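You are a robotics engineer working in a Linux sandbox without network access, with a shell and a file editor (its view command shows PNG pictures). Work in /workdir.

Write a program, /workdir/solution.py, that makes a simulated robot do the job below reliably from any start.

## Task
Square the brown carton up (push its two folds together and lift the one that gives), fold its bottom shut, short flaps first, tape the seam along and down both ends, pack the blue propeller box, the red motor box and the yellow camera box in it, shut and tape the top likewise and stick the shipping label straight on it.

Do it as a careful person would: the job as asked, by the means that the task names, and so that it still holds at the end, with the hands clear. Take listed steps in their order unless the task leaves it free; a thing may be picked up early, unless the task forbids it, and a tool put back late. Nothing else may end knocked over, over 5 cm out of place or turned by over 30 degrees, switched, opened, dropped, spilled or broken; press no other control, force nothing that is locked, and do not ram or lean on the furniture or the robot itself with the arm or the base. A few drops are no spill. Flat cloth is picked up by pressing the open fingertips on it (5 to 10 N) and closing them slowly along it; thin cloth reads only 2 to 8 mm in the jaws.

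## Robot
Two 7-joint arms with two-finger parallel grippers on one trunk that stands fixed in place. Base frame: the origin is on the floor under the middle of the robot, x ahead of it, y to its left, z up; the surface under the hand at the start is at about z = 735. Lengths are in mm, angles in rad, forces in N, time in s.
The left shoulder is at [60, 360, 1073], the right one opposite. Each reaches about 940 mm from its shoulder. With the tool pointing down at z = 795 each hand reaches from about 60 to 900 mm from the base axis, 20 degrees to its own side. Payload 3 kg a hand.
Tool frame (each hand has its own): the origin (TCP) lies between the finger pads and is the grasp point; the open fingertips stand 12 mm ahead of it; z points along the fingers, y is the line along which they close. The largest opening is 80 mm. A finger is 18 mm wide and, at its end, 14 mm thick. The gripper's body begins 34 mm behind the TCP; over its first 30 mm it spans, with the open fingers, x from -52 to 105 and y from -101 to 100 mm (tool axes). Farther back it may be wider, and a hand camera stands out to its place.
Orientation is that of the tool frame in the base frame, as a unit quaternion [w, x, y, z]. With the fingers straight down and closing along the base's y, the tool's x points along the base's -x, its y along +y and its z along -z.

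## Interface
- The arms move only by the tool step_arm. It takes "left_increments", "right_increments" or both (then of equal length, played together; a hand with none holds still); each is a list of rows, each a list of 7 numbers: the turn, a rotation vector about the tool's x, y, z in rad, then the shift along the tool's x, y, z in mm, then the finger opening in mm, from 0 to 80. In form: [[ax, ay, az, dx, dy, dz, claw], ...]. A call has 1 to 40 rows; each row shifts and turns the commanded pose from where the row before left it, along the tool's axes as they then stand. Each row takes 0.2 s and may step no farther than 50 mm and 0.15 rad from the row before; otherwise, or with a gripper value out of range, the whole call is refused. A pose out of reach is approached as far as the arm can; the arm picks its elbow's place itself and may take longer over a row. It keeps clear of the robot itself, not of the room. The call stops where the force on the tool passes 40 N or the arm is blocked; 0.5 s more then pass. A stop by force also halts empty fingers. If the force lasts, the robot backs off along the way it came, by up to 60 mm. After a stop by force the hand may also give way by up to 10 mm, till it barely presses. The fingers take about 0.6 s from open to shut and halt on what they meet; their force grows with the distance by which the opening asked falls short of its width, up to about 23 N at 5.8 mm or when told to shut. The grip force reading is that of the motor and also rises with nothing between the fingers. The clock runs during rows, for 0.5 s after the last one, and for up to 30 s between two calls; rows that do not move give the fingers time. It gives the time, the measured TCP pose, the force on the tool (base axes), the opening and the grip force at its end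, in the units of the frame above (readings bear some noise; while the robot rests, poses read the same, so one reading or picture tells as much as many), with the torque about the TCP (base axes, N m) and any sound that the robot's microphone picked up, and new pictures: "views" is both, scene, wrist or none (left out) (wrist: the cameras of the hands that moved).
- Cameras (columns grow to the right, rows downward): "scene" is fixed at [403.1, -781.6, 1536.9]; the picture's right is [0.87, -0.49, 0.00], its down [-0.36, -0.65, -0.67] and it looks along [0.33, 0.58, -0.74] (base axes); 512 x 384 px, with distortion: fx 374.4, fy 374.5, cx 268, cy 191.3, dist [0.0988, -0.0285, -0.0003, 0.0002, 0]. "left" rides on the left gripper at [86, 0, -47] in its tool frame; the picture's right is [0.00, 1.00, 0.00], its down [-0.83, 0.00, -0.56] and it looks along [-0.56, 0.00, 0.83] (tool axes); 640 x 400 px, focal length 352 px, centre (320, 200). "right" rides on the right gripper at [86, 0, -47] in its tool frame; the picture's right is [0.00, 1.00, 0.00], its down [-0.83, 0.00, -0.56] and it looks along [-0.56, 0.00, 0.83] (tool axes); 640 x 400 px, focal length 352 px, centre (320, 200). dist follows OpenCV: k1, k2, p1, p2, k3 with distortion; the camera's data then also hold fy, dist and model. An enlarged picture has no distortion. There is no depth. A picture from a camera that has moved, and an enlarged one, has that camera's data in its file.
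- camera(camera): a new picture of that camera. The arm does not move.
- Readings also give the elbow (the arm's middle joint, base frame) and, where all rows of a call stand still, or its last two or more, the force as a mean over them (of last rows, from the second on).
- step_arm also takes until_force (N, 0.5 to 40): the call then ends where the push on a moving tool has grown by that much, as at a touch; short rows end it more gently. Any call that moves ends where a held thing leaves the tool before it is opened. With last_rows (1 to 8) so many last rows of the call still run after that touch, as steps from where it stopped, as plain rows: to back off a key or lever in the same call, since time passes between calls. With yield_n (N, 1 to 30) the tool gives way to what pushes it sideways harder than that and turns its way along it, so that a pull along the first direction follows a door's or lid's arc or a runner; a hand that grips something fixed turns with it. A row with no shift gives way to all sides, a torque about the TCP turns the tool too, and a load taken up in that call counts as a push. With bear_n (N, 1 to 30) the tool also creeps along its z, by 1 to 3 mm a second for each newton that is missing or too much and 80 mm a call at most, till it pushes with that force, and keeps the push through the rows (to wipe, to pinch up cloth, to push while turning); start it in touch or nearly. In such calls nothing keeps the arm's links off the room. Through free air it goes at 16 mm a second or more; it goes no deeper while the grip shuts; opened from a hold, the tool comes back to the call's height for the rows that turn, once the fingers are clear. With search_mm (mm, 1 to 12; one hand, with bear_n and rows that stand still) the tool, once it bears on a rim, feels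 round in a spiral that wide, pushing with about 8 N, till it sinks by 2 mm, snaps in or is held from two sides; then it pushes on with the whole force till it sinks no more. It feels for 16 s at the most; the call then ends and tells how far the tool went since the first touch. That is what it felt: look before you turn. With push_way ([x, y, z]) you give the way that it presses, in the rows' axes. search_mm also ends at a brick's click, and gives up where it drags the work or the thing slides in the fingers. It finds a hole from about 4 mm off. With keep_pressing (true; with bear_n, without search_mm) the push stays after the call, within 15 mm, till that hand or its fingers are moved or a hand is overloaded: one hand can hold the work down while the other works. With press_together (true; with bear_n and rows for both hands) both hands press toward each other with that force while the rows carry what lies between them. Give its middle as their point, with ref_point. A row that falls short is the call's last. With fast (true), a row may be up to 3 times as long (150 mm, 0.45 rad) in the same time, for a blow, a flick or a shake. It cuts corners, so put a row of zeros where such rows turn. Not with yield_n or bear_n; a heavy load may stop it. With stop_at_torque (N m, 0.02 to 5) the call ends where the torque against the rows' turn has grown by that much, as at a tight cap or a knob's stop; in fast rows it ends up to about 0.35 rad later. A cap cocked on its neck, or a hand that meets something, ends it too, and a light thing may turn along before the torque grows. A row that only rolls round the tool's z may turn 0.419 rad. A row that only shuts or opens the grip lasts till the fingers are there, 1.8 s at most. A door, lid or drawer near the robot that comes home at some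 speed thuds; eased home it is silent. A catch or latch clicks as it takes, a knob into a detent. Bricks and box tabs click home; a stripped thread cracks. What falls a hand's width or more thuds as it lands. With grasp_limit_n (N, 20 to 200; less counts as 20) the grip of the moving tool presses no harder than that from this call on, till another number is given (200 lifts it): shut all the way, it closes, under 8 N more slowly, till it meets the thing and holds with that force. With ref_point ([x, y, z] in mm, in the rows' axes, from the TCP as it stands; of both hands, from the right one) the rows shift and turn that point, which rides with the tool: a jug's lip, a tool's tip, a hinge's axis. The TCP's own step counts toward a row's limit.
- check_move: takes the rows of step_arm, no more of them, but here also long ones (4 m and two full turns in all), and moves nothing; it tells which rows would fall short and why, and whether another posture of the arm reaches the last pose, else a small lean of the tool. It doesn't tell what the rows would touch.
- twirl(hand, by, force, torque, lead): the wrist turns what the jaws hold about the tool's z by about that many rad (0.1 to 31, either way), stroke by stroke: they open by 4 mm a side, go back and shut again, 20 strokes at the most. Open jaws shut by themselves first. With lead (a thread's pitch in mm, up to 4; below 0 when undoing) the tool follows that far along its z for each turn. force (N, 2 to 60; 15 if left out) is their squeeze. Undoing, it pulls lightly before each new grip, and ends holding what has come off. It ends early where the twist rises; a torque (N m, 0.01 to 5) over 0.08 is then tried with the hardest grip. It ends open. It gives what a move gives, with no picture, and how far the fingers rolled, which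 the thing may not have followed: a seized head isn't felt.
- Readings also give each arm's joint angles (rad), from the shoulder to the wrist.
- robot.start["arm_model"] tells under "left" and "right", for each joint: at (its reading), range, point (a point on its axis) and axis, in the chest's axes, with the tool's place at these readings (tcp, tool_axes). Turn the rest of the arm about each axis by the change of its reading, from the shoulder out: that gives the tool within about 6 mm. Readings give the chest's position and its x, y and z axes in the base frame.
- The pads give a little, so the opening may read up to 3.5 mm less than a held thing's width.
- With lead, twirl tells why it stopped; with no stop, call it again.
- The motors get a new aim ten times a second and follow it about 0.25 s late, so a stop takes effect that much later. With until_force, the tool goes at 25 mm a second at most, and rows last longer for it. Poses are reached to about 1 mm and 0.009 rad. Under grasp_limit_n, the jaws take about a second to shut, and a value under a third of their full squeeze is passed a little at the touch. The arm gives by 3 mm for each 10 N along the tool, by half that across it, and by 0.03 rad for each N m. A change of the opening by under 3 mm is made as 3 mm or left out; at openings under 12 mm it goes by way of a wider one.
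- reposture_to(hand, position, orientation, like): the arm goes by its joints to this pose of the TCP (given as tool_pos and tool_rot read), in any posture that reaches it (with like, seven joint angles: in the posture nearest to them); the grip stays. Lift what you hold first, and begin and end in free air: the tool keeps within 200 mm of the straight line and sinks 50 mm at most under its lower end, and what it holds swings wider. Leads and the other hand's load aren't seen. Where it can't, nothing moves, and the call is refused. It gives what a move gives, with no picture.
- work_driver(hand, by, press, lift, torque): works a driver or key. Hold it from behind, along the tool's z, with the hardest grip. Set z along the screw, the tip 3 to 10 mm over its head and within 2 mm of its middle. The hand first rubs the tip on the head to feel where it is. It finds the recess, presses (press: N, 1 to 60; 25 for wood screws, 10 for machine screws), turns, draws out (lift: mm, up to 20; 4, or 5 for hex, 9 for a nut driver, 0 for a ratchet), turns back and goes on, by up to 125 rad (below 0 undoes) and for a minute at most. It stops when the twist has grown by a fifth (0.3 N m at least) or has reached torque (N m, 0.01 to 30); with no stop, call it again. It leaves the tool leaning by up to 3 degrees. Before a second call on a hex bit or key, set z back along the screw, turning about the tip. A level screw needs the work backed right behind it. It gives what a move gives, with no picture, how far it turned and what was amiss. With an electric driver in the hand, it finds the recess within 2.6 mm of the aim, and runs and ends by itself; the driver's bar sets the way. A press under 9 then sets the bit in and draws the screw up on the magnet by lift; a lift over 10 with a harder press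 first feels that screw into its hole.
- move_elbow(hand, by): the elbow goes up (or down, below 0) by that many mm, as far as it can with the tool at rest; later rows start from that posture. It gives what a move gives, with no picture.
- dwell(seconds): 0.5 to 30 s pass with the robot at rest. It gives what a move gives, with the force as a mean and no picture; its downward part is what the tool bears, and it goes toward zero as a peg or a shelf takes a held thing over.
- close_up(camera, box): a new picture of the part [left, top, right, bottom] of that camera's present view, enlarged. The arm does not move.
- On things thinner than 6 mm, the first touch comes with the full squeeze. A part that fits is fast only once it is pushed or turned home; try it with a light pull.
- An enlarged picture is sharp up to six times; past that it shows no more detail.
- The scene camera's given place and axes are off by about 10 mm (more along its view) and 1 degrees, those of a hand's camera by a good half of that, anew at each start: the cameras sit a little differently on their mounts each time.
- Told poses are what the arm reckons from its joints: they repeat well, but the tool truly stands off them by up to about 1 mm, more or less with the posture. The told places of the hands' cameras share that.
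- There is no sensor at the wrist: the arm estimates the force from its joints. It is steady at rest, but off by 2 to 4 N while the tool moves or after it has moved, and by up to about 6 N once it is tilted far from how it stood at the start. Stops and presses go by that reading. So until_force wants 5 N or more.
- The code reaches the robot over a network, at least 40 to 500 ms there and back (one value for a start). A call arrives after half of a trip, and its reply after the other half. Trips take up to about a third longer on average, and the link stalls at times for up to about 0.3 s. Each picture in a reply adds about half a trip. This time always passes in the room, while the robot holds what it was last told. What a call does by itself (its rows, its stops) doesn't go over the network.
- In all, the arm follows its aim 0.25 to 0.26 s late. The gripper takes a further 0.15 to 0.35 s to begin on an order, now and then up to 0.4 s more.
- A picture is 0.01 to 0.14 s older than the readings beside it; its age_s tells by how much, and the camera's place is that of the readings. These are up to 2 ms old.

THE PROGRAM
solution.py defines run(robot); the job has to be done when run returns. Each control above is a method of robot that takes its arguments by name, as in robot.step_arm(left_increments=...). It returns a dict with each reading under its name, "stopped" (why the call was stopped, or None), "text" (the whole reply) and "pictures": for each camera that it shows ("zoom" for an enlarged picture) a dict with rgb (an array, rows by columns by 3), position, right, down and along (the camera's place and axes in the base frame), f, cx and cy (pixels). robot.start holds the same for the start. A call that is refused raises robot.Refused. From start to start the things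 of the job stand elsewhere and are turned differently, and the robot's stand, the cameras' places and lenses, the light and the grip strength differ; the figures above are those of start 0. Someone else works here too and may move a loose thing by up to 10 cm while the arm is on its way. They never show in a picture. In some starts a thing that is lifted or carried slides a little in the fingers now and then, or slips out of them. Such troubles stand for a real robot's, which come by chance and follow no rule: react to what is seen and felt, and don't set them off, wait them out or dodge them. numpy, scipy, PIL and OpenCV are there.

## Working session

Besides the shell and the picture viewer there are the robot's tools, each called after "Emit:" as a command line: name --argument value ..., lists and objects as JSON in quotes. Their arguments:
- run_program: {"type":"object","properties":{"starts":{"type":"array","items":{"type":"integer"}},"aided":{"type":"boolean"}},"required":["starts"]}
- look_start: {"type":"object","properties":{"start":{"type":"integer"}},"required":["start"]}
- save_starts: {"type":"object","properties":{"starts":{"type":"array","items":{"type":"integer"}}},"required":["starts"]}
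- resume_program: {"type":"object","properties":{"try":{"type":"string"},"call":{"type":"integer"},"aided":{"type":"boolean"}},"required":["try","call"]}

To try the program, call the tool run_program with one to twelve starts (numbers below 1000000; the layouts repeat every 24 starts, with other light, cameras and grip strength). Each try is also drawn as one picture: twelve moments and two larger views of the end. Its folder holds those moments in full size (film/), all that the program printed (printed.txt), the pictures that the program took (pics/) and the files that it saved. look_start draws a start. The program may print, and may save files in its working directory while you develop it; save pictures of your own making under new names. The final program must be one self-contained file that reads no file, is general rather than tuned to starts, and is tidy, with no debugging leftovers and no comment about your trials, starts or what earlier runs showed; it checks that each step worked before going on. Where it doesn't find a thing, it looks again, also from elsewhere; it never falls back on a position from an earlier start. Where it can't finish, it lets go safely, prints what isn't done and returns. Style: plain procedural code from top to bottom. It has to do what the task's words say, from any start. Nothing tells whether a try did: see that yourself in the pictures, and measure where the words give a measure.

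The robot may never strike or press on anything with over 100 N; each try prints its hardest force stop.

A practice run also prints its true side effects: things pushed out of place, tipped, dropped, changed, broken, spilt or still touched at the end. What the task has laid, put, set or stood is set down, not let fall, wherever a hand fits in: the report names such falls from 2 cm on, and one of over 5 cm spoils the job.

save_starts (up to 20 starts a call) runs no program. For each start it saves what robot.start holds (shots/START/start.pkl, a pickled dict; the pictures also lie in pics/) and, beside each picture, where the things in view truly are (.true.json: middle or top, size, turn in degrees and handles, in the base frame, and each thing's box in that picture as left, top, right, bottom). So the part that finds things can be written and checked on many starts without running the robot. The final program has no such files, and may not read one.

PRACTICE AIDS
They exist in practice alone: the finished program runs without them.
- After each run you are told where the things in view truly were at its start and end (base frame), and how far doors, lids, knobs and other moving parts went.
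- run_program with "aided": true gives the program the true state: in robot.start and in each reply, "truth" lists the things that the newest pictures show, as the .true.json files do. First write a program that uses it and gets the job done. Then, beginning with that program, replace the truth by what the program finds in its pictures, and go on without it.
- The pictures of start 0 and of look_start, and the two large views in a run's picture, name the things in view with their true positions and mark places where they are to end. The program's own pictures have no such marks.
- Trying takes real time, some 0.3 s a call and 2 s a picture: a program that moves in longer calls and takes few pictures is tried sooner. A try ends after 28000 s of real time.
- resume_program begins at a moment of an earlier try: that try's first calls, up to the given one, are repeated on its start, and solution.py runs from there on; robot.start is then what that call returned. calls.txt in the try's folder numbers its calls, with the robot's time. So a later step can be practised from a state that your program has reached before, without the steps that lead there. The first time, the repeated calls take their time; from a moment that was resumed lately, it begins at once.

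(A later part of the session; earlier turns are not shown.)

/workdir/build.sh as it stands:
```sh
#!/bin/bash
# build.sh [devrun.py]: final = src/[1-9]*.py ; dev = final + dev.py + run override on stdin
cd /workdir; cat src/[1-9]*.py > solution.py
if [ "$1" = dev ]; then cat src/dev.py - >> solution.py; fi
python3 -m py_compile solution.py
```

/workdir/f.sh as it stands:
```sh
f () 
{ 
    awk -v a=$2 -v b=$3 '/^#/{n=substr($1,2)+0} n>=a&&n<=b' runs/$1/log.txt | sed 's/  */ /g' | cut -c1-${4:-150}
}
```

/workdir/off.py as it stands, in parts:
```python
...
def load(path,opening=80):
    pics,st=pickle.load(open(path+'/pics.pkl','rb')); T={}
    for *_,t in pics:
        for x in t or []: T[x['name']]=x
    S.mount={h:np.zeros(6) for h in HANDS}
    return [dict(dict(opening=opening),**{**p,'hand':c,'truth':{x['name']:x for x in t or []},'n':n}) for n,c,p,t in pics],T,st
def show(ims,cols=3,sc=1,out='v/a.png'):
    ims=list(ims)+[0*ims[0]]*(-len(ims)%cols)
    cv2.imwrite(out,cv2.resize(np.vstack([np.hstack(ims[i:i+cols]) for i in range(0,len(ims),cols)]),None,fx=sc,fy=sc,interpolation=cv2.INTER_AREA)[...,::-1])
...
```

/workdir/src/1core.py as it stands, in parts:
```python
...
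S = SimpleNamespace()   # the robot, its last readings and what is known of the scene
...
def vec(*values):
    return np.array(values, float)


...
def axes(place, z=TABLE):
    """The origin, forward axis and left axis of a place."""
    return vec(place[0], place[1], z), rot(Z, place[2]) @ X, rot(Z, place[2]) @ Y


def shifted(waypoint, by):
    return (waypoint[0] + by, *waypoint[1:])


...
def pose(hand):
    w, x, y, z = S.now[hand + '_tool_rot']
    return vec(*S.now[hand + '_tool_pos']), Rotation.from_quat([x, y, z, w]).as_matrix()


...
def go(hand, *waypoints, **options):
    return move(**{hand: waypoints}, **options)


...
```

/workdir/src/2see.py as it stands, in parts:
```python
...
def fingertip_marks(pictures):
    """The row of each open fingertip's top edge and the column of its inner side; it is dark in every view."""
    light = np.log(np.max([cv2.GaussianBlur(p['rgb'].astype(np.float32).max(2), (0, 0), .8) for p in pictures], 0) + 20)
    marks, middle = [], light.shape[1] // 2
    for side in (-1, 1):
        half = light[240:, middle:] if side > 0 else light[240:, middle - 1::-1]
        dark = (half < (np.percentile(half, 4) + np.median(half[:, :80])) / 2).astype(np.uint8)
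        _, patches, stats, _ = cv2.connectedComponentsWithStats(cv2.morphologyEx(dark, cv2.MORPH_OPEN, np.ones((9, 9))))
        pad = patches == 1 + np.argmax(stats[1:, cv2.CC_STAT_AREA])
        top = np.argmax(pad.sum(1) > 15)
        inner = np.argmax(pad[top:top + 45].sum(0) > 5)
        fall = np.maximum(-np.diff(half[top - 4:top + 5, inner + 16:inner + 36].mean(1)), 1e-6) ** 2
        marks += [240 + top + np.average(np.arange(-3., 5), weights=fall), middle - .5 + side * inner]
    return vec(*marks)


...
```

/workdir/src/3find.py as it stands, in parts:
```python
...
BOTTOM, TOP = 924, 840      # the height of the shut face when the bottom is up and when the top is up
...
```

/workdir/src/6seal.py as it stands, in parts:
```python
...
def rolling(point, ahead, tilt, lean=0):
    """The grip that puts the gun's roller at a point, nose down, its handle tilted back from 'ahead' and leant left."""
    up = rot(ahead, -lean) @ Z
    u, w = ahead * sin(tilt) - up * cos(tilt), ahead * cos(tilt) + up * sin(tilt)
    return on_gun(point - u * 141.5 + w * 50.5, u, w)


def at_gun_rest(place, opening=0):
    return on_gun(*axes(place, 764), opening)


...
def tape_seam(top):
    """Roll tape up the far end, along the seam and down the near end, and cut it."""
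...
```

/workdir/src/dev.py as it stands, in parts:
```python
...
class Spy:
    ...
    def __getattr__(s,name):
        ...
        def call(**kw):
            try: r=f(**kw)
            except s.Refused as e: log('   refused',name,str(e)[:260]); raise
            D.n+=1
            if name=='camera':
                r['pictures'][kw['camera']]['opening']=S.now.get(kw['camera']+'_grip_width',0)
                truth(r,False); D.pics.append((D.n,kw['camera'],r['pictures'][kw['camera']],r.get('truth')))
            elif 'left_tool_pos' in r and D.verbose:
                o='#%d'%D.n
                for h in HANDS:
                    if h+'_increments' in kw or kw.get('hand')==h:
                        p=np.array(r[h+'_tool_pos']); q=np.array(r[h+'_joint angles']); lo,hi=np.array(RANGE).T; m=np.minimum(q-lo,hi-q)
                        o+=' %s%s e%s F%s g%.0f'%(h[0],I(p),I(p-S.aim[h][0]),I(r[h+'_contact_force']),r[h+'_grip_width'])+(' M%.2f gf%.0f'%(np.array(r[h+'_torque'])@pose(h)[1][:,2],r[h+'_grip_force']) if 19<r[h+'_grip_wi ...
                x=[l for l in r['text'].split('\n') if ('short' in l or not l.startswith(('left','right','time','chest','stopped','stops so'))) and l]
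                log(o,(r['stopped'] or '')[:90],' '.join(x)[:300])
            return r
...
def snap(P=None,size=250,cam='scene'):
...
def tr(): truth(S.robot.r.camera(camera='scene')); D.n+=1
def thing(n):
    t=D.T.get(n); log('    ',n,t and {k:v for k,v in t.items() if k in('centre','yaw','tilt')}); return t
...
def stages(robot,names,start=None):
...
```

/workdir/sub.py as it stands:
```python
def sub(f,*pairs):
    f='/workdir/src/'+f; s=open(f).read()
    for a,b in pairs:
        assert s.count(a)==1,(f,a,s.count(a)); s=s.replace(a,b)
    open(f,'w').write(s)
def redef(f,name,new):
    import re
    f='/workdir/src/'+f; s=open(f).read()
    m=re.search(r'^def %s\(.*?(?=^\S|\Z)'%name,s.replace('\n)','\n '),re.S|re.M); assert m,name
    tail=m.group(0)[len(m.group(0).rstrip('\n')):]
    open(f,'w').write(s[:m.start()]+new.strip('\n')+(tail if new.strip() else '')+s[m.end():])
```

```bash
cd /workdir; python3 - <<'E'
from sub import *
sub('src/2see.py',("        dark = (half < (np.percentile(half, 4) + np.median(half[:, :80])) / 2).astype(np.uint8)","        dark = (half < .6 * np.percentile(half, 1) + .4 * np.median(half[:, :80])).astype(np.uint8)"))
E
grep -n "^==" runs/098_start29/log.txt; tail -32 runs/098_start29/log.txt | sed 's/  */ /g' | cut -c1-260; ls runs/098_start29 runs/098_start29/film
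```

```text
6:== survey call 10 t=12
36:== clear_the_table call 43 t=131
64:== square_carton call 72 t=208
98:== fold_bottom call 106 t=306
#103 l(620,-113,946) e(-1,-1,4) F(1,0,6) g0 r(641,-189,945) e(-1,0,3) F(-2,-2,4) g0 
#104 l(620,-114,938) e(-1,-1,8) F(1,0,13) g0 r(642,-188,937) e(0,1,8) F(-2,-1,14) g0 
#105 l(601,-33,1012) e(-1,0,0) F(1,0,0) g0 r(663,-268,1011) e(0,-1,-1) F(-1,-1,-2) g0 
 T (650,-236,871,15,90) bbF=46 fbF=47 lbF=89 lW=88 rbF=90
 carton est [ 630.7 -150.9 15.7] true front ([650.0, -236.0, 871.0], 15.0) back [611.0, -66.0, 871.0]
== fold_bottom call 106 t=306
#107 r(680,-329,1166) e(0,0,0) F(2,1,-2) g80 
#108 l(601,-34,1076) e(-1,-1,0) F(1,-2,-1) g80 
#109 l(519,-68,1076) e(-83,-36,0) F(0,-1,0) g80 
 look q0.60 n1 (631,-151,15) err (0,0,0)
#111 l(549,-173,1016) e(1,0,0) F(-1,-2,0) g80 
#112 l(549,-173,961) e(1,0,3) F(-1,0,5) g40 
#113 l(550,-174,936) e(1,-1,9) F(-2,0,15) g39 
 look q0.73 n1 (632,-151,15) err (1,0,0)
#115 r(629,-652,999) e(-1,0,0) F(0,0,0) g80 
#117 r(753,-672,839) e(0,1,0) F(2,2,-1) g80 
 confirm True
#119 r(754,-672,804) e(0,1,0) F(0,2,-1) g60 
#120 r(753,-672,764) e(-1,1,0) F(1,1,2) g60 
#121 r(753,-672,764) e(0,1,0) F(1,1,3) g22 M-0.06 gf32 
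#122 r(754,-673,808) e(0,0,-1) F(1,2,-4) g22 M-0.02 gf31 
#123 r(738,-338,993) e(-16,-219,-62) F(-3,4,-2) g0 stopped in row 13 (left hand): the force on the tool passed its limit at 40 N (the reading 
FAIL Blocked('a hand ran into something') [('tape_bottom', 1658), ('tape', 1362), ('tape_seam', 1280), ('go', 151), ('move', 145)]
 q [ 0.8 0.68 0.04 1.42 -0.03 1.04 1.1 ] [ 0.01 0.68 -0.3 1.46 1.13 1.59 0.21]
 snap s01
 T (651,-236,871,15,90) bbF=87 fbF=87 lbF=90
letting go
#125 l(551,-176,943) e(1,-2,3) F(0,-1,6) g60 r(738,-340,992) e(0,-2,-1) F(-3,1,-3) g20 M-0.05 gf0 
#126 l(550,-173,1006) e(0,0,-3) F(0,0,-1) g60 r(740,-400,1028) e(0,-3,-1) F(-2,1,-4) g20 M-0.08 gf0 
#127 l(420,300,1086) e(0,0,-4) F(0,0,0) g80 r(520,-522,1089) e(0,-2,-1) F(2,1,-2) g80 
#128 l(420,300,1090) e(0,0,0) F(0,-2,0) g80 
#129 r(519,-521,1090) e(-1,-1,0) F(2,1,-2) g80 
runs/098_start29:
calls.txt
film
film.png
log.txt
mark_clear_the_table.pkl
mark_fold_bottom.pkl
mark_square_carton.pkl
mark_survey.pkl
pics
pics.pkl
printed.txt
s01.png
solution.py

runs/098_start29/film:
00_0s.png
01_31s.png
02_54s.png
03_84s.png
04_113s.png
05_136s.png
06_169s.png
07_201s.png
08_244s.png
09_291s.png
10_325s.png
11_364s.pngTraceback (most recent call last):
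  File "<stdin>", line 2, in <module>
  File "/workdir/sub.py", line 2, in sub
    f='/workdir/src/'+f; s=open(f).read()
                           ~~~~^^^
FileNotFoundError: [Errno 2] No such file or directory: '/workdir/src/src/2see.py'
```

```bash
cd /workdir; python3 - <<'E'
from sub import *
sub('2see.py',("        dark = (half < (np.percentile(half, 4) + np.median(half[:, :80])) / 2).astype(np.uint8)","        dark = (half < .6 * np.percentile(half, 1) + .4 * np.median(half[:, :80])).astype(np.uint8)"))
E
grep "^#123" runs/098_start29/log.txt | sed 's/  */ /g'; sed -n '120,126p' runs/098_start29/calls.txt | cut -c1-400; python3 mont.py v/a.png 2 1.0 runs/098_start29/s01.png runs/098_start29/film/11_364s.png; cat mont.py; cat /tmp/g.py
```

```text
#123 r(738,-338,993) e(-16,-219,-62) F(-3,4,-2) g0 stopped in row 13 (left hand): the force on the tool passed its limit at 40 N (the reading 
120 344.7 s step_arm
121 346.7 s step_arm
122 348.9 s step_arm
123 352.2 s step_arm
124 352.5 s camera
125 355.0 s step_arm
126 356.9 s step_arm
import sys,pickle,numpy as np,cv2
from PIL import Image
def mont(ims,cols,out,scale=1):
    h=max(i.shape[0] for i in ims); w=max(i.shape[1] for i in ims)
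    rows=(len(ims)+cols-1)//cols
    M=np.zeros((rows*h,cols*w,3),np.uint8)
    for k,i in enumerate(ims):
        M[k//cols*h:k//cols*h+i.shape[0],k%cols*w:k%cols*w+i.shape[1]]=i[...,:3]
    if scale!=1: M=cv2.resize(M,None,fx=scale,fy=scale,interpolation=cv2.INTER_AREA if scale<1 else cv2.INTER_CUBIC)
    Image.fromarray(M).save(out)
if __name__=='__main__':
    out=sys.argv[1]; cols=int(sys.argv[2]); sc=float(sys.argv[3])
    mont([np.array(Image.open(f).convert('RGB')) for f in sys.argv[4:]],cols,out,sc)
exec(open('/workdir/off.py').read())
G=np.array([(u,w,s) for u,w in [(141.5+12*cos(a),-50.5+12*sin(a)) for a in range(0,360,45)]+[(35.5+53.5*cos(a),9+53.5*sin(a)) for a in range(0,360,20)]+[(u,w) for u in range(40,141,20) for w in(-20,-45)] for s in(-29,0,29)]+[(u,w,s) for u in range(-153,0,12) for w in(-27,-7) for s in(-15,15)])
p0,R0,_=on_gun(vec(0,0,0),X,Y); Gt=(G-p0)@R0
from scipy.spatial import cKDTree
HP=np.array([(x,y,z) for x in(-19,19) for y in np.linspace(-102,102,15) for z in np.linspace(-34,-100,5)]+[(50*cos(a),50*sin(a),z) for a in range(0,360,20) for z in range(-112,-300,-20)]+[tuple(p) for p in hand_points(40)]+[(x,y,z) for x in(-25,25) for y in(-95,95) for z in(-130,-160,-190)])
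def check(fin,fout):
  for r in ['runs/087_start%d'%k for k in(10,13,9,20)]:
    P,T,st=load(r); C=st['standing']; gun=st.get('gun_home'); gun=st['gun'] if gun is None else gun; o=[]
    for top in(BOTTOM,TOP):
        middle,ahead,left=axes(C,top); end=123.3; far,near=(-53,-60) if top==BOTTOM else (-48,-49)
        def roller(x,z,t,y=0,l=0): return rolling(middle+ahead*x+left*y+Z*z,ahead,t,l)
        rest_=shifted(at_gun_rest(gun),Z*45); L=cKDTree(middle-ahead*85+Z*11+HP@(rot(Z,C[2])@DOWN).T)
        for k,W in enumerate(([rest_]+[roller(*s) for s in fin(end,far,top)],[roller(*s) for s in fout(end,near,top)]+[rest_])):
            zt=gc=hc=gl=hl=1e9; n=[]; xm=0; rm=0
            for a,b in zip(W,W[1:]):
                rv=Rotation.from_matrix(a[1].T@b[1]).as_rotvec(); n.append(int(np.ceil(max(np.linalg.norm(b[0]-a[0])/45,np.degrees(np.linalg.norm(rv))/8))))
                for t in np.linspace(0,1,15):
                    p=a[0]+(b[0]-a[0])*t; R=a[1]@Rotation.from_rotvec(rv*t).as_matrix(); g=p+Gt@R.T; h=p+HP@R.T
                    zt=min(zt,g[:,2].min()-735,h[:,2].min()-735); gc=min(gc,gap(g,[(C,123,88,top)])); hc=min(hc,gap(h,[(C,123,88,top)])); xm=max(xm,g[:,0].max()); rm=max(rm,reach('right',p,R))
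                    gl=min(gl,L.query(g)[0].min()); hl=min(hl,L.query(h)[0].min())
            o.append('z%d g%d h%d %s %s'%(zt,gc,hc,'gL%d hL%d'%(gl,hl) if k==0 else '',n))
    print(r[9:],*o,sep=' | ')
check(lambda e,f,t:[(e-10,815-t,45,-220,35),(e+27,f,28,-130,12),(e+27,f,8)],lambda e,n,t:[(-e-28,n,44),(-e-30,n+10,40,-145,5),(0,815-t,45,-240,35)])
print()
check(lambda e,f,t:[(e,815-t,42,-300,22),(e+30,f,22,-155,4),(e+30,f,8)],lambda e,n,t:[(-e-28,n,44),(-e-32,n+10,40,-160,0),(20,815-t,42,-300,22)])
```

View /workdir/v/a.png

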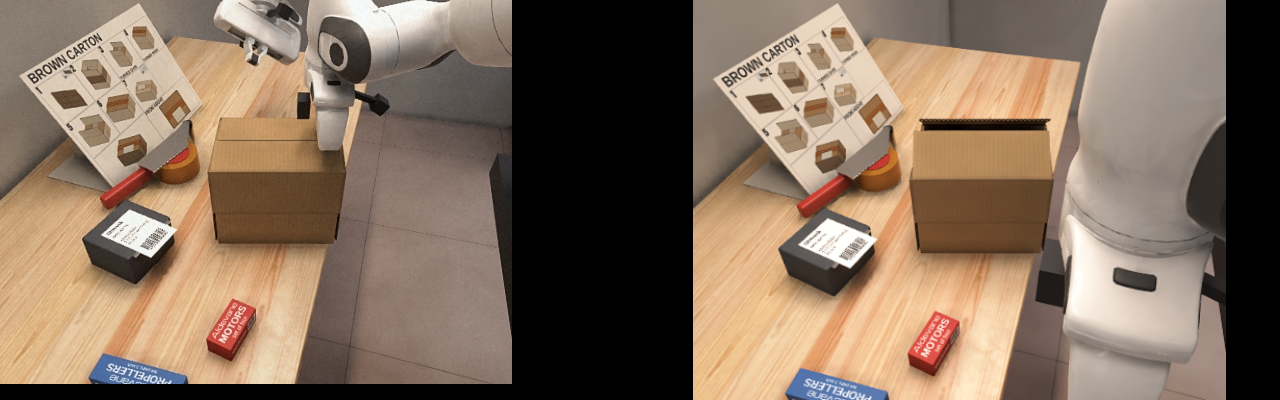

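```bash
cd /workdir; sed -i "s#for r in \['runs/087_start%d'%k for k in(10,13,9,20)\]#for r in ['runs/098_start%d'%k for k in(29,26,28,30,31,32,33,36,38,39)]#" /tmp/g.py; sed -i '/^check(lambda e,f,t:\[(e-10/d' /tmp/g.py; python3 /tmp/g.py; sed -i "s/(r\['stopped'\] or '')\[:90\]/(r['stopped'] or '')[:220]/" src/dev.py
./build.sh dev <<'E'
def run(robot):
    def f():
        S.top=BOTTOM; S.carton=vec(632,-151,15); S.claw={'left':40,'right':0}
        S.gun=S.gun_home=pickle.load(open('/workdir/runs/098_start29/pics.pkl','rb'))[1]['gun']
        S.aim={'left':(vec(549,-173,927),pose('left')[1]),'right':shifted(at_gun_rest(S.gun),Z*45)[:2]}
        tr(); thing('red tape gun')
        tape_seam(BOTTOM)
    stages(robot,[f],'/workdir/runs/098_start29/mark_fold_bottom.pkl')
E
```

```text
start29 | z41 g16 h95 gL87 hL90 [10, 4, 4] | z41 g7 h123  [4, 5, 10] | z41 g18 h100 gL87 hL89 [10, 4, 4] | z41 g7 h130  [4, 5, 10]
start26 | z40 g16 h95 gL87 hL90 [10, 4, 4] | z40 g7 h123  [4, 5, 10] | z40 g18 h100 gL87 hL89 [10, 4, 4] | z40 g7 h130  [4, 5, 10]
start28 | z38 g16 h95 gL87 hL90 [10, 4, 4] | z38 g7 h123  [4, 5, 10] | z38 g18 h100 gL87 hL89 [10, 4, 4] | z38 g7 h130  [4, 5, 10]
start30 | z42 g16 h95 gL87 hL90 [10, 4, 4] | z42 g7 h123  [4, 5, 10] | z42 g18 h100 gL87 hL89 [10, 4, 4] | z42 g7 h130  [4, 5, 10]
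start31 | z36 g16 h95 gL87 hL90 [9, 4, 4] | z36 g7 h123  [4, 5, 9] | z36 g18 h100 gL87 hL89 [9, 4, 4] | z36 g7 h130  [4, 5, 9]
start32 | z41 g16 h95 gL87 hL90 [10, 4, 4] | z41 g7 h123  [4, 5, 10] | z41 g18 h100 gL87 hL89 [10, 4, 4] | z41 g7 h130  [4, 5, 10]
start33 | z38 g16 h95 gL87 hL90 [10, 4, 4] | z38 g7 h123  [4, 5, 10] | z38 g18 h100 gL87 hL89 [10, 4, 4] | z38 g7 h130  [4, 5, 10]
start36 | z36 g16 h95 gL87 hL90 [9, 4, 4] | z36 g7 h123  [4, 5, 9] | z36 g18 h100 gL87 hL89 [9, 4, 4] | z36 g7 h130  [4, 5, 9]
start38 | z45 g16 h95 gL87 hL90 [11, 4, 4] | z45 g7 h123  [4, 5, 11] | z42 g18 h100 gL87 hL89 [11, 4, 4] | z44 g7 h130  [4, 5, 11]
start39 | z43 g16 h95 gL87 hL90 [10, 4, 4] | z43 g7 h123  [4, 5, 10] | z42 g18 h100 gL87 hL89 [10, 4, 4] | z43 g7 h130  [4, 5, 10]
```

Emit:
resume_program --try "098_start29" --call 122 --aided true

```text
start 29: the program ran to its end; ended at 363 s after 7 calls; force stops 0; side effects: none; picture: runs/099_start29/film.png
truly, at the start (base frame, mm): brown carton middle [770.0, -228.0, 737.0], turned -95.0 degrees; blue propeller box middle [734.0, 2.0, 750.0], turned -73.0 degrees; brown carton inside top [725.0, -224.0, 823.0], turned -95.0 degrees; red motor box middle [630.0, 151.0, 752.0], turned -101.0 degrees; yellow camera box middle [588.0, 17.0, 752.0], turned 58.0 degrees; shipping label middle [846.0, 39.0, 810.0], turned -103.0 degrees; brown carton back bottom flap middle [660.0, -388.0, 747.0], turned to 0.0 degrees (shut 90.0, open 0.0); brown carton back wall middle [754.0, -397.0, 747.0], turned to 178.0 degrees (shut 90.0, open 0.0); brown carton front bottom flap middle [676.0, -219.0, 737.0], turned to 0.0 degrees (shut 90.0, open 0.0); brown carton left bottom flap middle [684.0, -185.0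, 744.0], turned to 0.0 degrees (shut 90.0, open 0.0); brown carton back top flap middle [847.0, -406.0, 747.0], turned to 0.0 degrees (shut 90.0, open 0.0); brown carton left wall middle [773.0, -193.0, 744.0], turned to 2.0 degrees (shut 90.0, open 0.0); label feeder middle [871.0, 33.0, 772.0], turned -103.0 degrees
truly, at the end (base frame, mm): brown carton middle [649.0, -235.0, 871.0], turned 15.0 degrees; blue propeller box middle [736.0, 268.0, 750.0], turned 0.0 degrees; red motor box middle [630.0, 151.0, 752.0], turned -101.0 degrees; yellow camera box middle [588.0, 285.0, 752.0], turned 90.0 degrees; shipping label middle [846.0, 39.0, 810.0], turned -103.0 degrees; brown carton front bottom flap middle [640.0, -202.0, 948.0], turned to 53.4 degrees (shut 90.0, open 0.0); brown carton left bottom flap middle [554.0, -173.0, 918.0], turned to 90.0 degrees (shut 90.0, open 0.0); brown carton left wall middle [512.0, -182.0, 871.0], turned to 87.7 degrees (shut 90.0, open 0.0); brown carton front top flap middle [649.0, -234.0, 778.0], turned to 0.9 degrees (shut 90.0, open 0.0)
truly, parts that move: brown carton back bottom flap turns from 90 (shut) to 0 (open) degrees: 0 at the start, -2.8 to 90.3 on the way, 53.4 at the end; brown carton back wall turns from 90 (shut) to 0 (open) degrees: 178 at the start, 88.1 to 178 on the way, 92.3 at the end; brown carton front bottom flap turns from 90 (shut) to 0 (open) degrees: 0 at the start, 0 to 90.3 on the way, 53.4 at the end; brown carton left bottom flap turns from 90 (shut) to 0 (open) degrees: 0 at the start, 0 to 166.2 on the way, 90 at the end; brown carton back top flap turns from 90 (shut) to 0 (open) degrees: 0 at the start, -0.4 to 1.1 on the way, 1.1 at the end; brown carton left wall turns from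 90 (shut) to 0 (open) degrees: 2 at the start, 2 to 91.9 on the way, 87.7 at the end; brown carton front top flap turns from 90 (shut) to 0 (open) degrees: 0 at the start, 0 to 1.4 on the way, 0.9 at the end; brown carton left top flap turns from 90 (shut) to 0 (open) degrees: 0 at the start, 0 to 0 on the way, 0 at the end
```

```bash
cd /workdir; cat runs/099_start29/log.txt | sed 's/  */ /g' | cut -c1-420; cat runs/099_start29/printed.txt; tail -8 runs/099_start29/calls.txt
```

```text
 T (650,-236,871,15,90) bbF=90 fbF=90 lbF=90 lW=88 rbF=90 gun(-38,18,13) t-18
 red tape gun {'centre': [792.0, -651.0, 808.0], 'yaw': 5.0, 'tilt': 0}
#108 r(759,-299,1020) e(5,-181,-35) F(-3,0,-4) g0 stopped in row 13 (right hand): the held thing left the tool; the commanded pose is now the measured one 
FAIL Slipped('a thing slipped out of the fingers') [('f', 1898), ('tape_seam', 1280), ('go', 151), ('move', 141)]
 q [ 0.8 0.68 0.04 1.42 -0.04 1.03 1.11] [ 0.02 0.75 -0.29 1.31 1.21 1.68 0.43]
 snap s01
 T bbF=88 fbF=87
letting go
#110 l(550,-175,943) e(0,-1,3) F(0,-1,6) g60 r(759,-299,1020) e(0,0,0) F(-3,0,-4) g20 M-0.02 gf0 
#111 l(550,-174,1006) e(1,0,-4) F(1,-1,0) g60 r(765,-362,1049) e(0,0,-1) F(-2,1,-3) g20 M0.05 gf0 
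#112 l(421,300,1088) e(1,0,-2) F(0,-1,0) g80 r(520,-521,1090) e(0,-1,0) F(2,0,-1) g80 
#113 l(421,300,1089) e(1,0,-1) F(0,-1,1) g80 
122 347.0 s step_arm
123 347.4 s camera
124 351.5 s step_arm
125 351.9 s camera
126 354.4 s step_arm
127 356.2 s step_arm
128 361.5 s step_arm
129 362.6 s step_arm
```

```bash
cd /workdir; ./build.sh dev <<'E'
def run(robot):
    def f():
        S.top=BOTTOM; S.carton=vec(632,-151,15); S.claw={'left':40,'right':0}
        S.gun=S.gun_home=pickle.load(open('/workdir/runs/098_start29/pics.pkl','rb'))[1]['gun']
        S.aim={'left':(vec(549,-173,927),pose('left')[1]),'right':shifted(at_gun_rest(S.gun),Z*45)[:2]}
        top=BOTTOM; middle, ahead, left = axes(S.carton, top); end=123.3; far=-53
        def roller(x, z, tilt, y=0, lean=0): return rolling(middle + ahead * x + left * y + Z * z, ahead, tilt, lean)
        a=vec(end, 815 - top, 42, -300, 22); b=vec(end + 30, far, 22, -155, 4); c=vec(end + 30, far, 8,0,0)
        go('right',roller(*a)); tr(); thing('red tape gun')
        for s in (.2,.4,.6,.8,1):
            go('right',roller(*(a+(b-a)*s))); tr(); thing('red tape gun')
            if s==.4: snap(vec(820,-300,860),260)
        go('right',roller(*c)); tr(); thing('red tape gun')
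    stages(robot,[f],'/workdir/runs/098_start29/mark_fold_bottom.pkl')
E
```

```text
(no output)
```

Emit:
resume_program --try "098_start29" --call 122 --aided true

```text
start 29: the program ran to its end; ended at 374 s after 20 calls; force stops 0; side effects: none; picture: runs/100_start29/film.png
truly, at the start (base frame, mm): brown carton middle [770.0, -228.0, 737.0], turned -95.0 degrees; blue propeller box middle [734.0, 2.0, 750.0], turned -73.0 degrees; brown carton inside top [725.0, -224.0, 823.0], turned -95.0 degrees; red motor box middle [630.0, 151.0, 752.0], turned -101.0 degrees; yellow camera box middle [588.0, 17.0, 752.0], turned 58.0 degrees; shipping label middle [846.0, 39.0, 810.0], turned -103.0 degrees; brown carton back bottom flap middle [660.0, -388.0, 747.0], turned to 0.0 degrees (shut 90.0, open 0.0); brown carton back wall middle [754.0, -397.0, 747.0], turned to 178.0 degrees (shut 90.0, open 0.0); brown carton front bottom flap middle [676.0, -219.0, 737.0], turned to 0.0 degrees (shut 90.0, open 0.0); brown carton left bottom flap middle [684.0, -185.0, 744.0], turned to 0.0 degrees (shut 90.0, open 0.0); brown carton back top flap middle [847.0, -406.0, 747.0], turned to 0.0 degrees (shut 90.0, open 0.0); brown carton left wall middle [773.0, -193.0, 744.0], turned to 2.0 degrees (shut 90.0, open 0.0); label feeder middle [871.0, 33.0, 772.0], turned -103.0 degrees
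truly, at the end (base frame, mm): brown carton middle [650.0, -235.0, 871.0], turned 15.0 degrees; blue propeller box middle [736.0, 268.0, 750.0], turned 0.0 degrees; brown carton inside top [627.0, -151.0, 916.0], turned 15.0 degrees; red motor box middle [630.0, 151.0, 752.0], turned -101.0 degrees; shipping label middle [846.0, 39.0, 810.0], turned -103.0 degrees; brown carton front bottom flap middle [640.0, -201.0, 948.0], turned to 53.4 degrees (shut 90.0, open 0.0); brown carton left bottom flap middle [554.0, -173.0, 918.0], turned to 89.9 degrees (shut 90.0, open 0.0); brown carton left wall middle [512.0, -182.0, 871.0], turned to 87.7 degrees (shut 90.0, open 0.0); brown carton front top flap middle [649.0, -234.0, 778.0], turned to 0.9 degrees (shut 90.0, open 0.0)
truly, parts that move: brown carton back bottom flap turns from 90 (shut) to 0 (open) degrees: 0 at the start, 0 to 90.3 on the way, 53.4 at the end; brown carton back wall turns from 90 (shut) to 0 (open) degrees: 178 at the start, 92.3 to 178 on the way, 92.3 at the end; brown carton front bottom flap turns from 90 (shut) to 0 (open) degrees: 0 at the start, 0 to 90.3 on the way, 53.4 at the end; brown carton left bottom flap turns from 90 (shut) to 0 (open) degrees: 0 at the start, 0 to 90.1 on the way, 89.9 at the end; brown carton back top flap turns from 90 (shut) to 0 (open) degrees: 0 at the start, 0 to 1.3 on the way, 1.3 at the end; brown carton left wall turns from 90 (shut) to 0 (open) degrees: 2 at the start, 2 to 87.7 on the way, 87.7 at the end; brown carton left top flap turns from 90 (shut) to 0 (open) degrees: 0 at the start, 0 to 0 on the way, 0 at the end; brown carton right bottom flap turns from 90 (shut) to 0 (open) degrees: 90.3 at the start, 90.3 to 90.3 on the way, 90.3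 at the end
```

```bash
cd /workdir; cat runs/100_start29/log.txt | sed 's/  */ /g' | cut -c1-320; ls runs/100_start29/*.png
```

```text
#107 r(719,-377,960) e(-1,0,-1) F(-1,1,-7) g22 M-0.04 gf32 
 T bbF=90 fbF=90 lbF=90 lW=88 rbF=90 gun(-38,17,12) t13
 red tape gun {'centre': [759.0, -374.0, 943.0], 'yaw': -8.0, 'tilt': 68}
#109 r(730,-351,981) e(-1,0,0) F(-1,1,-8) g22 M0.26 gf32 
 T gun(-39,17,12)
 red tape gun {'centre': [769.0, -348.0, 961.0], 'yaw': -8.0, 'tilt': 71}
#111 r(742,-327,1000) e(-1,0,-1) F(-1,-1,-8) g22 M0.18 gf32 
 T gun(-38,17,12) t15
 red tape gun {'centre': [779.0, -324.0, 978.0], 'yaw': -6.0, 'tilt': 75}
 snap s01
 T
#115 r(755,-304,1019) e(-1,0,0) F(-5,0,-6) g22 M0.27 gf32 
 T gun(-39,17,12) t16
 red tape gun {'centre': [790.0, -300.0, 993.0], 'yaw': -4.0, 'tilt': 79}
#117 r(767,-281,1036) e(-1,0,0) F(-2,-1,-7) g22 M0.17 gf32 
 T gun(-39,17,13)
 red tape gun {'centre': [800.0, -276.0, 1007.0], 'yaw': -1.0, 'tilt': 82}
#119 r(780,-258,1051) e(-1,1,0) F(-2,-1,-9) g22 M0.29 gf32 
 T gun(-38,18,12) t17
 red tape gun {'centre': [811.0, -252.0, 1021.0], 'yaw': 4.0, 'tilt': 86}
#121 r(787,-108,1056) e(-1,1,1) F(-2,0,-4) g0 stopped in row 4 (right hand): the held thing left the tool; the commanded pose is now the measured one 
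FAIL Slipped('a thing slipped out of the fingers') [('f', 1904), ('go', 151), ('move', 141)]
 q [ 0.79 0.68 0.04 1.42 -0.04 1.03 1.11] [ 0.14 0.91 -0.12 1.01 1.31 1.63 1.04]
 snap s02
 T bbF=88 fbF=87
letting go
#123 l(550,-175,943) e(0,-1,3) F(0,-2,6) g60 r(787,-108,1056) e(0,0,0) F(-2,0,-4) g20 M0.02 gf0 
#124 l(550,-174,1006) e(0,1,-3) F(0,1,0) g60 r(800,-173,1078) e(0,0,-1) F(-4,0,-2) g20 M0.09 gf0 
#125 l(420,300,1088) e(0,0,-2) F(0,-1,0) g80 r(521,-520,1090) e(1,0,0) F(1,1,1) g80 
#126 l(421,300,1090) e(1,0,0) F(0,-1,0) g80 
runs/100_start29/film.png
runs/100_start29/s01.png
runs/100_start29/s02.png
```

```bash
cd /workdir; python3 mont.py v/a.png 3 1.0 runs/099_start29/s01.png runs/100_start29/s01.png runs/100_start29/s02.png; python3 - <<'E'
import pickle
for r in ('098','099','100'):
    import glob
    p,st=pickle.load(open(f'/workdir/runs/{r}_start29/pics.pkl','rb'))
    print(st['edge'],st['standing'],st['gun'])
E
grep -l "left the tool" runs/09*/log.txt runs/08[3-9]*/log.txt | while read f; do grep -h "right hand): the held" $f | grep -v "l(" | cut -c1-60 | sed "s#^#$f #"; done
```

```text
509.5 [ 634. -150.   16.] [ 792.22040926 -652.33544955    4.70224803]
509.5 [ 634. -150.   16.] [ 792.22040926 -652.33544955    4.70224803]
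509.5 [ 634. -150.   16.] [ 792.22040926 -652.33544955    4.70224803]
runs/090_start1/log.txt #127 r(736,-619,813) e(-56,-496,-243) F(2,3,5) g0 stopped in
runs/090_start12/log.txt #152 r(620,-680,808) e(-1,-1,-1) F(2,1,-1) g0 stopped in row
runs/090_start12/log.txt #348 r(702,-406,951) e(-4,-284,-25) F(-1,1,-2) g0 stopped in
runs/090_start12/log.txt #388 r(693,-438,934) e(-13,-317,-42) F(-1,1,-2) g0 stopped i
runs/090_start15/log.txt #132 r(731,-583,853) e(-60,-439,-202) F(0,-1,0) g0 stopped i
runs/099_start29/log.txt #108 r(759,-299,1020) e(5,-181,-35) F(-3,0,-4) g0 stopped in
runs/083_start15/log.txt #115 r(708,-512,1057) e(-122,-368,2) F(-2,-1,1) g0 stopped i
runs/084_start11/log.txt #131 r(834,-639,916) e(7,-522,-140) F(-1,2,1) g0 stopped in 
runs/084_start7/log.txt #309 r(662,-650,916) e(-127,-543,-60) F(0,-2,-1) g0 stopped 
runs/087_start17/log.txt #309 r(794,-552,866) e(-1,0,82) F(-1,-2,2) g0 stopped in row
runs/087_start8/log.txt #268 r(723,-265,1069) e(-69,-168,93) F(0,0,-1) g0 stopped in
runs/087_start9/log.txt #98 r(756,-525,989) e(-31,-422,-67) F(0,-3,0) g0 stopped in 
runs/087_start9/log.txt #302 r(768,-554,950) e(-24,-448,-27) F(2,-3,0) g0 stopped in
runs/088_start1/log.txt #125 r(737,-615,812) e(-57,-495,-244) F(0,3,3) g0 stopped in
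runs/088_start12/log.txt #134 r(641,-299,938) e(-61,-172,-117) F(-1,0,-2) g0 stopped 
runs/089_start8/log.txt #88 r(682,-507,809) e(0,0,0) F(0,1,1) g0 stopped in row 3 (r
```

View /workdir/v/a.png

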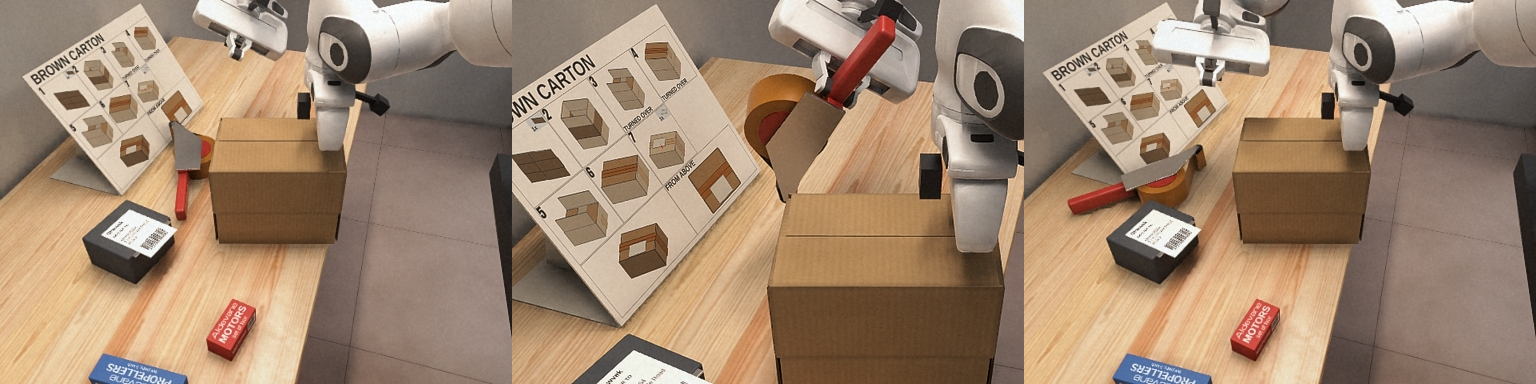

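```bash
cd /workdir; grep -n "^==" runs/098_start34/log.txt; . f.sh; f 098_start34 190 262 150 | grep -v " r(.*g80 $" | head -90
```

```text
6:== survey call 10 t=13
31:== clear_the_table call 36 t=102
55:== square_carton call 61 t=173
91:== fold_bottom call 97 t=274
136:== tape_bottom call 145 t=401
174:== open_top call 181 t=510
#191 l(590,-108,965) e(-1,-1,0) F(0,2,-1) g38 
#192 l(591,-107,766) e(0,0,1) F(-1,1,4) g38 
#193 l(591,-107,764) e(0,0,-1) F(0,1,0) g54 
#194 l(591,-107,794) e(0,0,-1) F(0,1,-1) g54 
#195 l(590,-107,854) e(-1,0,-1) F(0,0,-1) g54 
#196 l(591,-106,985) e(0,1,0) F(0,0,-2) g54 
#197 l(558,-43,995) e(0,1,0) F(0,1,0) g80 
#199 l(747,292,816) e(0,0,0) F(1,0,1) g65 
#201 l(748,292,806) e(0,0,-1) F(-1,1,0) g65 
#202 l(748,291,767) e(0,0,0) F(0,0,1) g65 
#203 l(747,291,766) e(0,0,-1) F(0,0,0) g45 
#204 l(747,292,796) e(-1,0,-1) F(-1,0,-3) g45 
 look q0.69 n1 (586,-117,-24) err (-1,3,-1)
#208 l(594,-101,964) e(0,0,-1) F(0,1,-1) g45 
#209 l(594,-100,807) e(1,1,7) F(-2,0,2) g45 stopped in row 21 (left hand): the force on the tool changed by as much as was asked; the 
#210 l(593,-100,805) e(-1,0,-1) F(-1,1,2) g59 
#211 l(593,-100,836) e(-1,0,0) F(0,1,-1) g59 
#212 l(594,-100,895) e(-1,0,-1) F(-1,1,-2) g59 
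#213 l(593,-101,984) e(-1,-1,-1) F(-1,1,0) g59 
#214 l(557,-44,994) e(-1,-1,-1) F(0,-1,-1) g80 
#216 l(667,375,818) e(-1,0,1) F(-1,1,1) g65 
#218 l(667,375,807) e(-1,0,0) F(-1,1,3) g65 
#219 l(667,374,767) e(-1,-1,0) F(1,1,2) g65 
#220 l(667,374,767) e(-1,-1,0) F(1,1,2) g44 
#221 l(666,375,797) e(-1,0,0) F(0,1,0) g44 
 look q0.69 n1 (590,-110,-24) err (0,3,-1)
#226 l(579,-134,965) e(-1,-1,0) F(-1,1,0) g44 
#227 l(580,-134,835) e(0,0,36) F(0,2,1) g44 stopped in row 19 (left hand): the force on the tool changed by as much as was asked; the 
#228 l(579,-132,984) e(-1,1,-1) F(1,0,-1) g44 
#229 l(667,376,805) e(0,1,-2) F(-1,2,0) g44 
#230 l(666,375,807) e(-1,0,0) F(-1,2,-2) g44 
#231 l(667,375,768) e(-1,0,0) F(1,1,1) g44 
#232 l(667,375,768) e(-1,0,0) F(1,1,2) g60 
#233 l(667,374,797) e(-1,-1,0) F(-1,0,-1) g60 
#234 l(667,375,857) e(0,0,-1) F(-1,0,1) g60 
#236 l(667,375,818) e(0,0,1) F(-1,1,1) g64 
#238 l(668,374,807) e(0,0,0) F(-1,1,2) g64 
#239 l(668,374,767) e(0,0,0) F(0,1,3) g64 
#240 l(668,374,767) e(0,0,0) F(0,1,3) g44 
#241 l(668,375,797) e(-1,0,0) F(1,1,-1) g44 
 look q0.71 n1 (590,-110,-23) err (0,3,0)
#245 l(577,-135,965) e(-2,-1,0) F(-2,0,0) g44 
#246 l(579,-133,965) e(0,1,0) F(-2,1,-1) g44 
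#247 l(580,-134,836) e(0,0,36) F(0,1,2) g44 stopped in row 18 (left hand): the force on the tool changed by as much as was asked; the 
#248 l(579,-133,984) e(0,1,-1) F(0,0,-2) g44 
#249 l(668,376,806) e(0,1,-1) F(1,1,1) g44 
#250 l(668,376,767) e(0,1,-1) F(-1,2,2) g44 
#251 l(668,376,767) e(0,1,-1) F(-1,2,2) g60 
#252 l(669,375,796) e(1,1,-1) F(0,1,0) g60 
#253 l(668,375,857) e(0,1,-1) F(-1,1,2) g60 
#255 l(668,376,816) e(1,0,-1) F(0,0,2) g64 
#257 l(669,376,806) e(1,1,-1) F(-1,1,1) g64 
#258 l(668,376,767) e(0,1,0) F(0,1,2) g64 
#259 l(668,376,767) e(0,1,0) F(0,1,2) g44 
#260 l(668,376,796) e(0,1,-1) F(0,2,-2) g44 
 look q0.64 n1 (590,-110,-23) err (0,3,0)
```

```bash
cd /workdir; cat > /tmp/a.py <<'E'
exec(open('/workdir/off.py').read())
P,T,st=load('runs/098_start34')
vars(S).update(st)
Q=[p for p in P if 185<p['n']<246]
for p in Q: print(p['n'],p['hand'],{k[:6]:(v['centre'],v['yaw'],v['tilt']) for k,v in p['truth'].items() if 'box' in k})
show([p['rgb'] for p in Q if p['n'] in (198,207,215,224,225,244)][:6],3,.8)
E
python3 /tmp/a.py | cut -c1-220
```

```text
189 right {'blue p': ([600.0, 279.0, 779.0], -41.0, 0), 'red mo': ([748.0, 270.0, 752.0], 90.0, 0), 'yellow': ([658.0, 376.0, 752.0], 0.0, 0)}
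198 left {'blue p': ([587.0, -116.0, 754.0], 66.0, 0), 'red mo': ([748.0, 270.0, 752.0], 90.0, 0), 'yellow': ([658.0, 376.0, 752.0], 0.0, 0)}
200 left {'blue p': ([587.0, -116.0, 754.0], 66.0, 0), 'red mo': ([748.0, 270.0, 752.0], 90.0, 0), 'yellow': ([658.0, 376.0, 752.0], 0.0, 0)}
206 right {'blue p': ([587.0, -116.0, 754.0], 66.0, 0), 'red mo': ([748.0, 271.0, 783.0], 90.0, 0), 'yellow': ([658.0, 376.0, 752.0], 0.0, 0)}
215 left {'blue p': ([591.0, -109.0, 754.0], 66.0, 0), 'red mo': ([605.0, -76.0, 786.0], -113.0, 0), 'yellow': ([658.0, 376.0, 752.0], 0.0, 0)}
217 left {'blue p': ([591.0, -109.0, 754.0], 66.0, 0), 'red mo': ([605.0, -76.0, 786.0], -113.0, 0), 'yellow': ([658.0, 376.0, 752.0], 0.0, 0)}
223 right {'blue p': ([591.0, -109.0, 754.0], 66.0, 0), 'red mo': ([605.0, -76.0, 786.0], -113.0, 0), 'yellow': ([658.0, 375.0, 783.0], 0.0, 0)}
235 left {'blue p': ([591.0, -109.0, 754.0], 66.0, 0), 'red mo': ([605.0, -76.0, 786.0], -113.0, 0), 'yellow': ([658.0, 376.0, 752.0], -1.0, 0)}
237 left {'blue p': ([591.0, -109.0, 754.0], 66.0, 0), 'red mo': ([605.0, -76.0, 786.0], -113.0, 0), 'yellow': ([658.0, 376.0, 752.0], -1.0, 0)}
243 right {'blue p': ([591.0, -109.0, 754.0], 66.0, 0), 'red mo': ([605.0, -76.0, 786.0], -113.0, 0), 'yellow': ([658.0, 376.0, 783.0], -1.0, 0)}
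```

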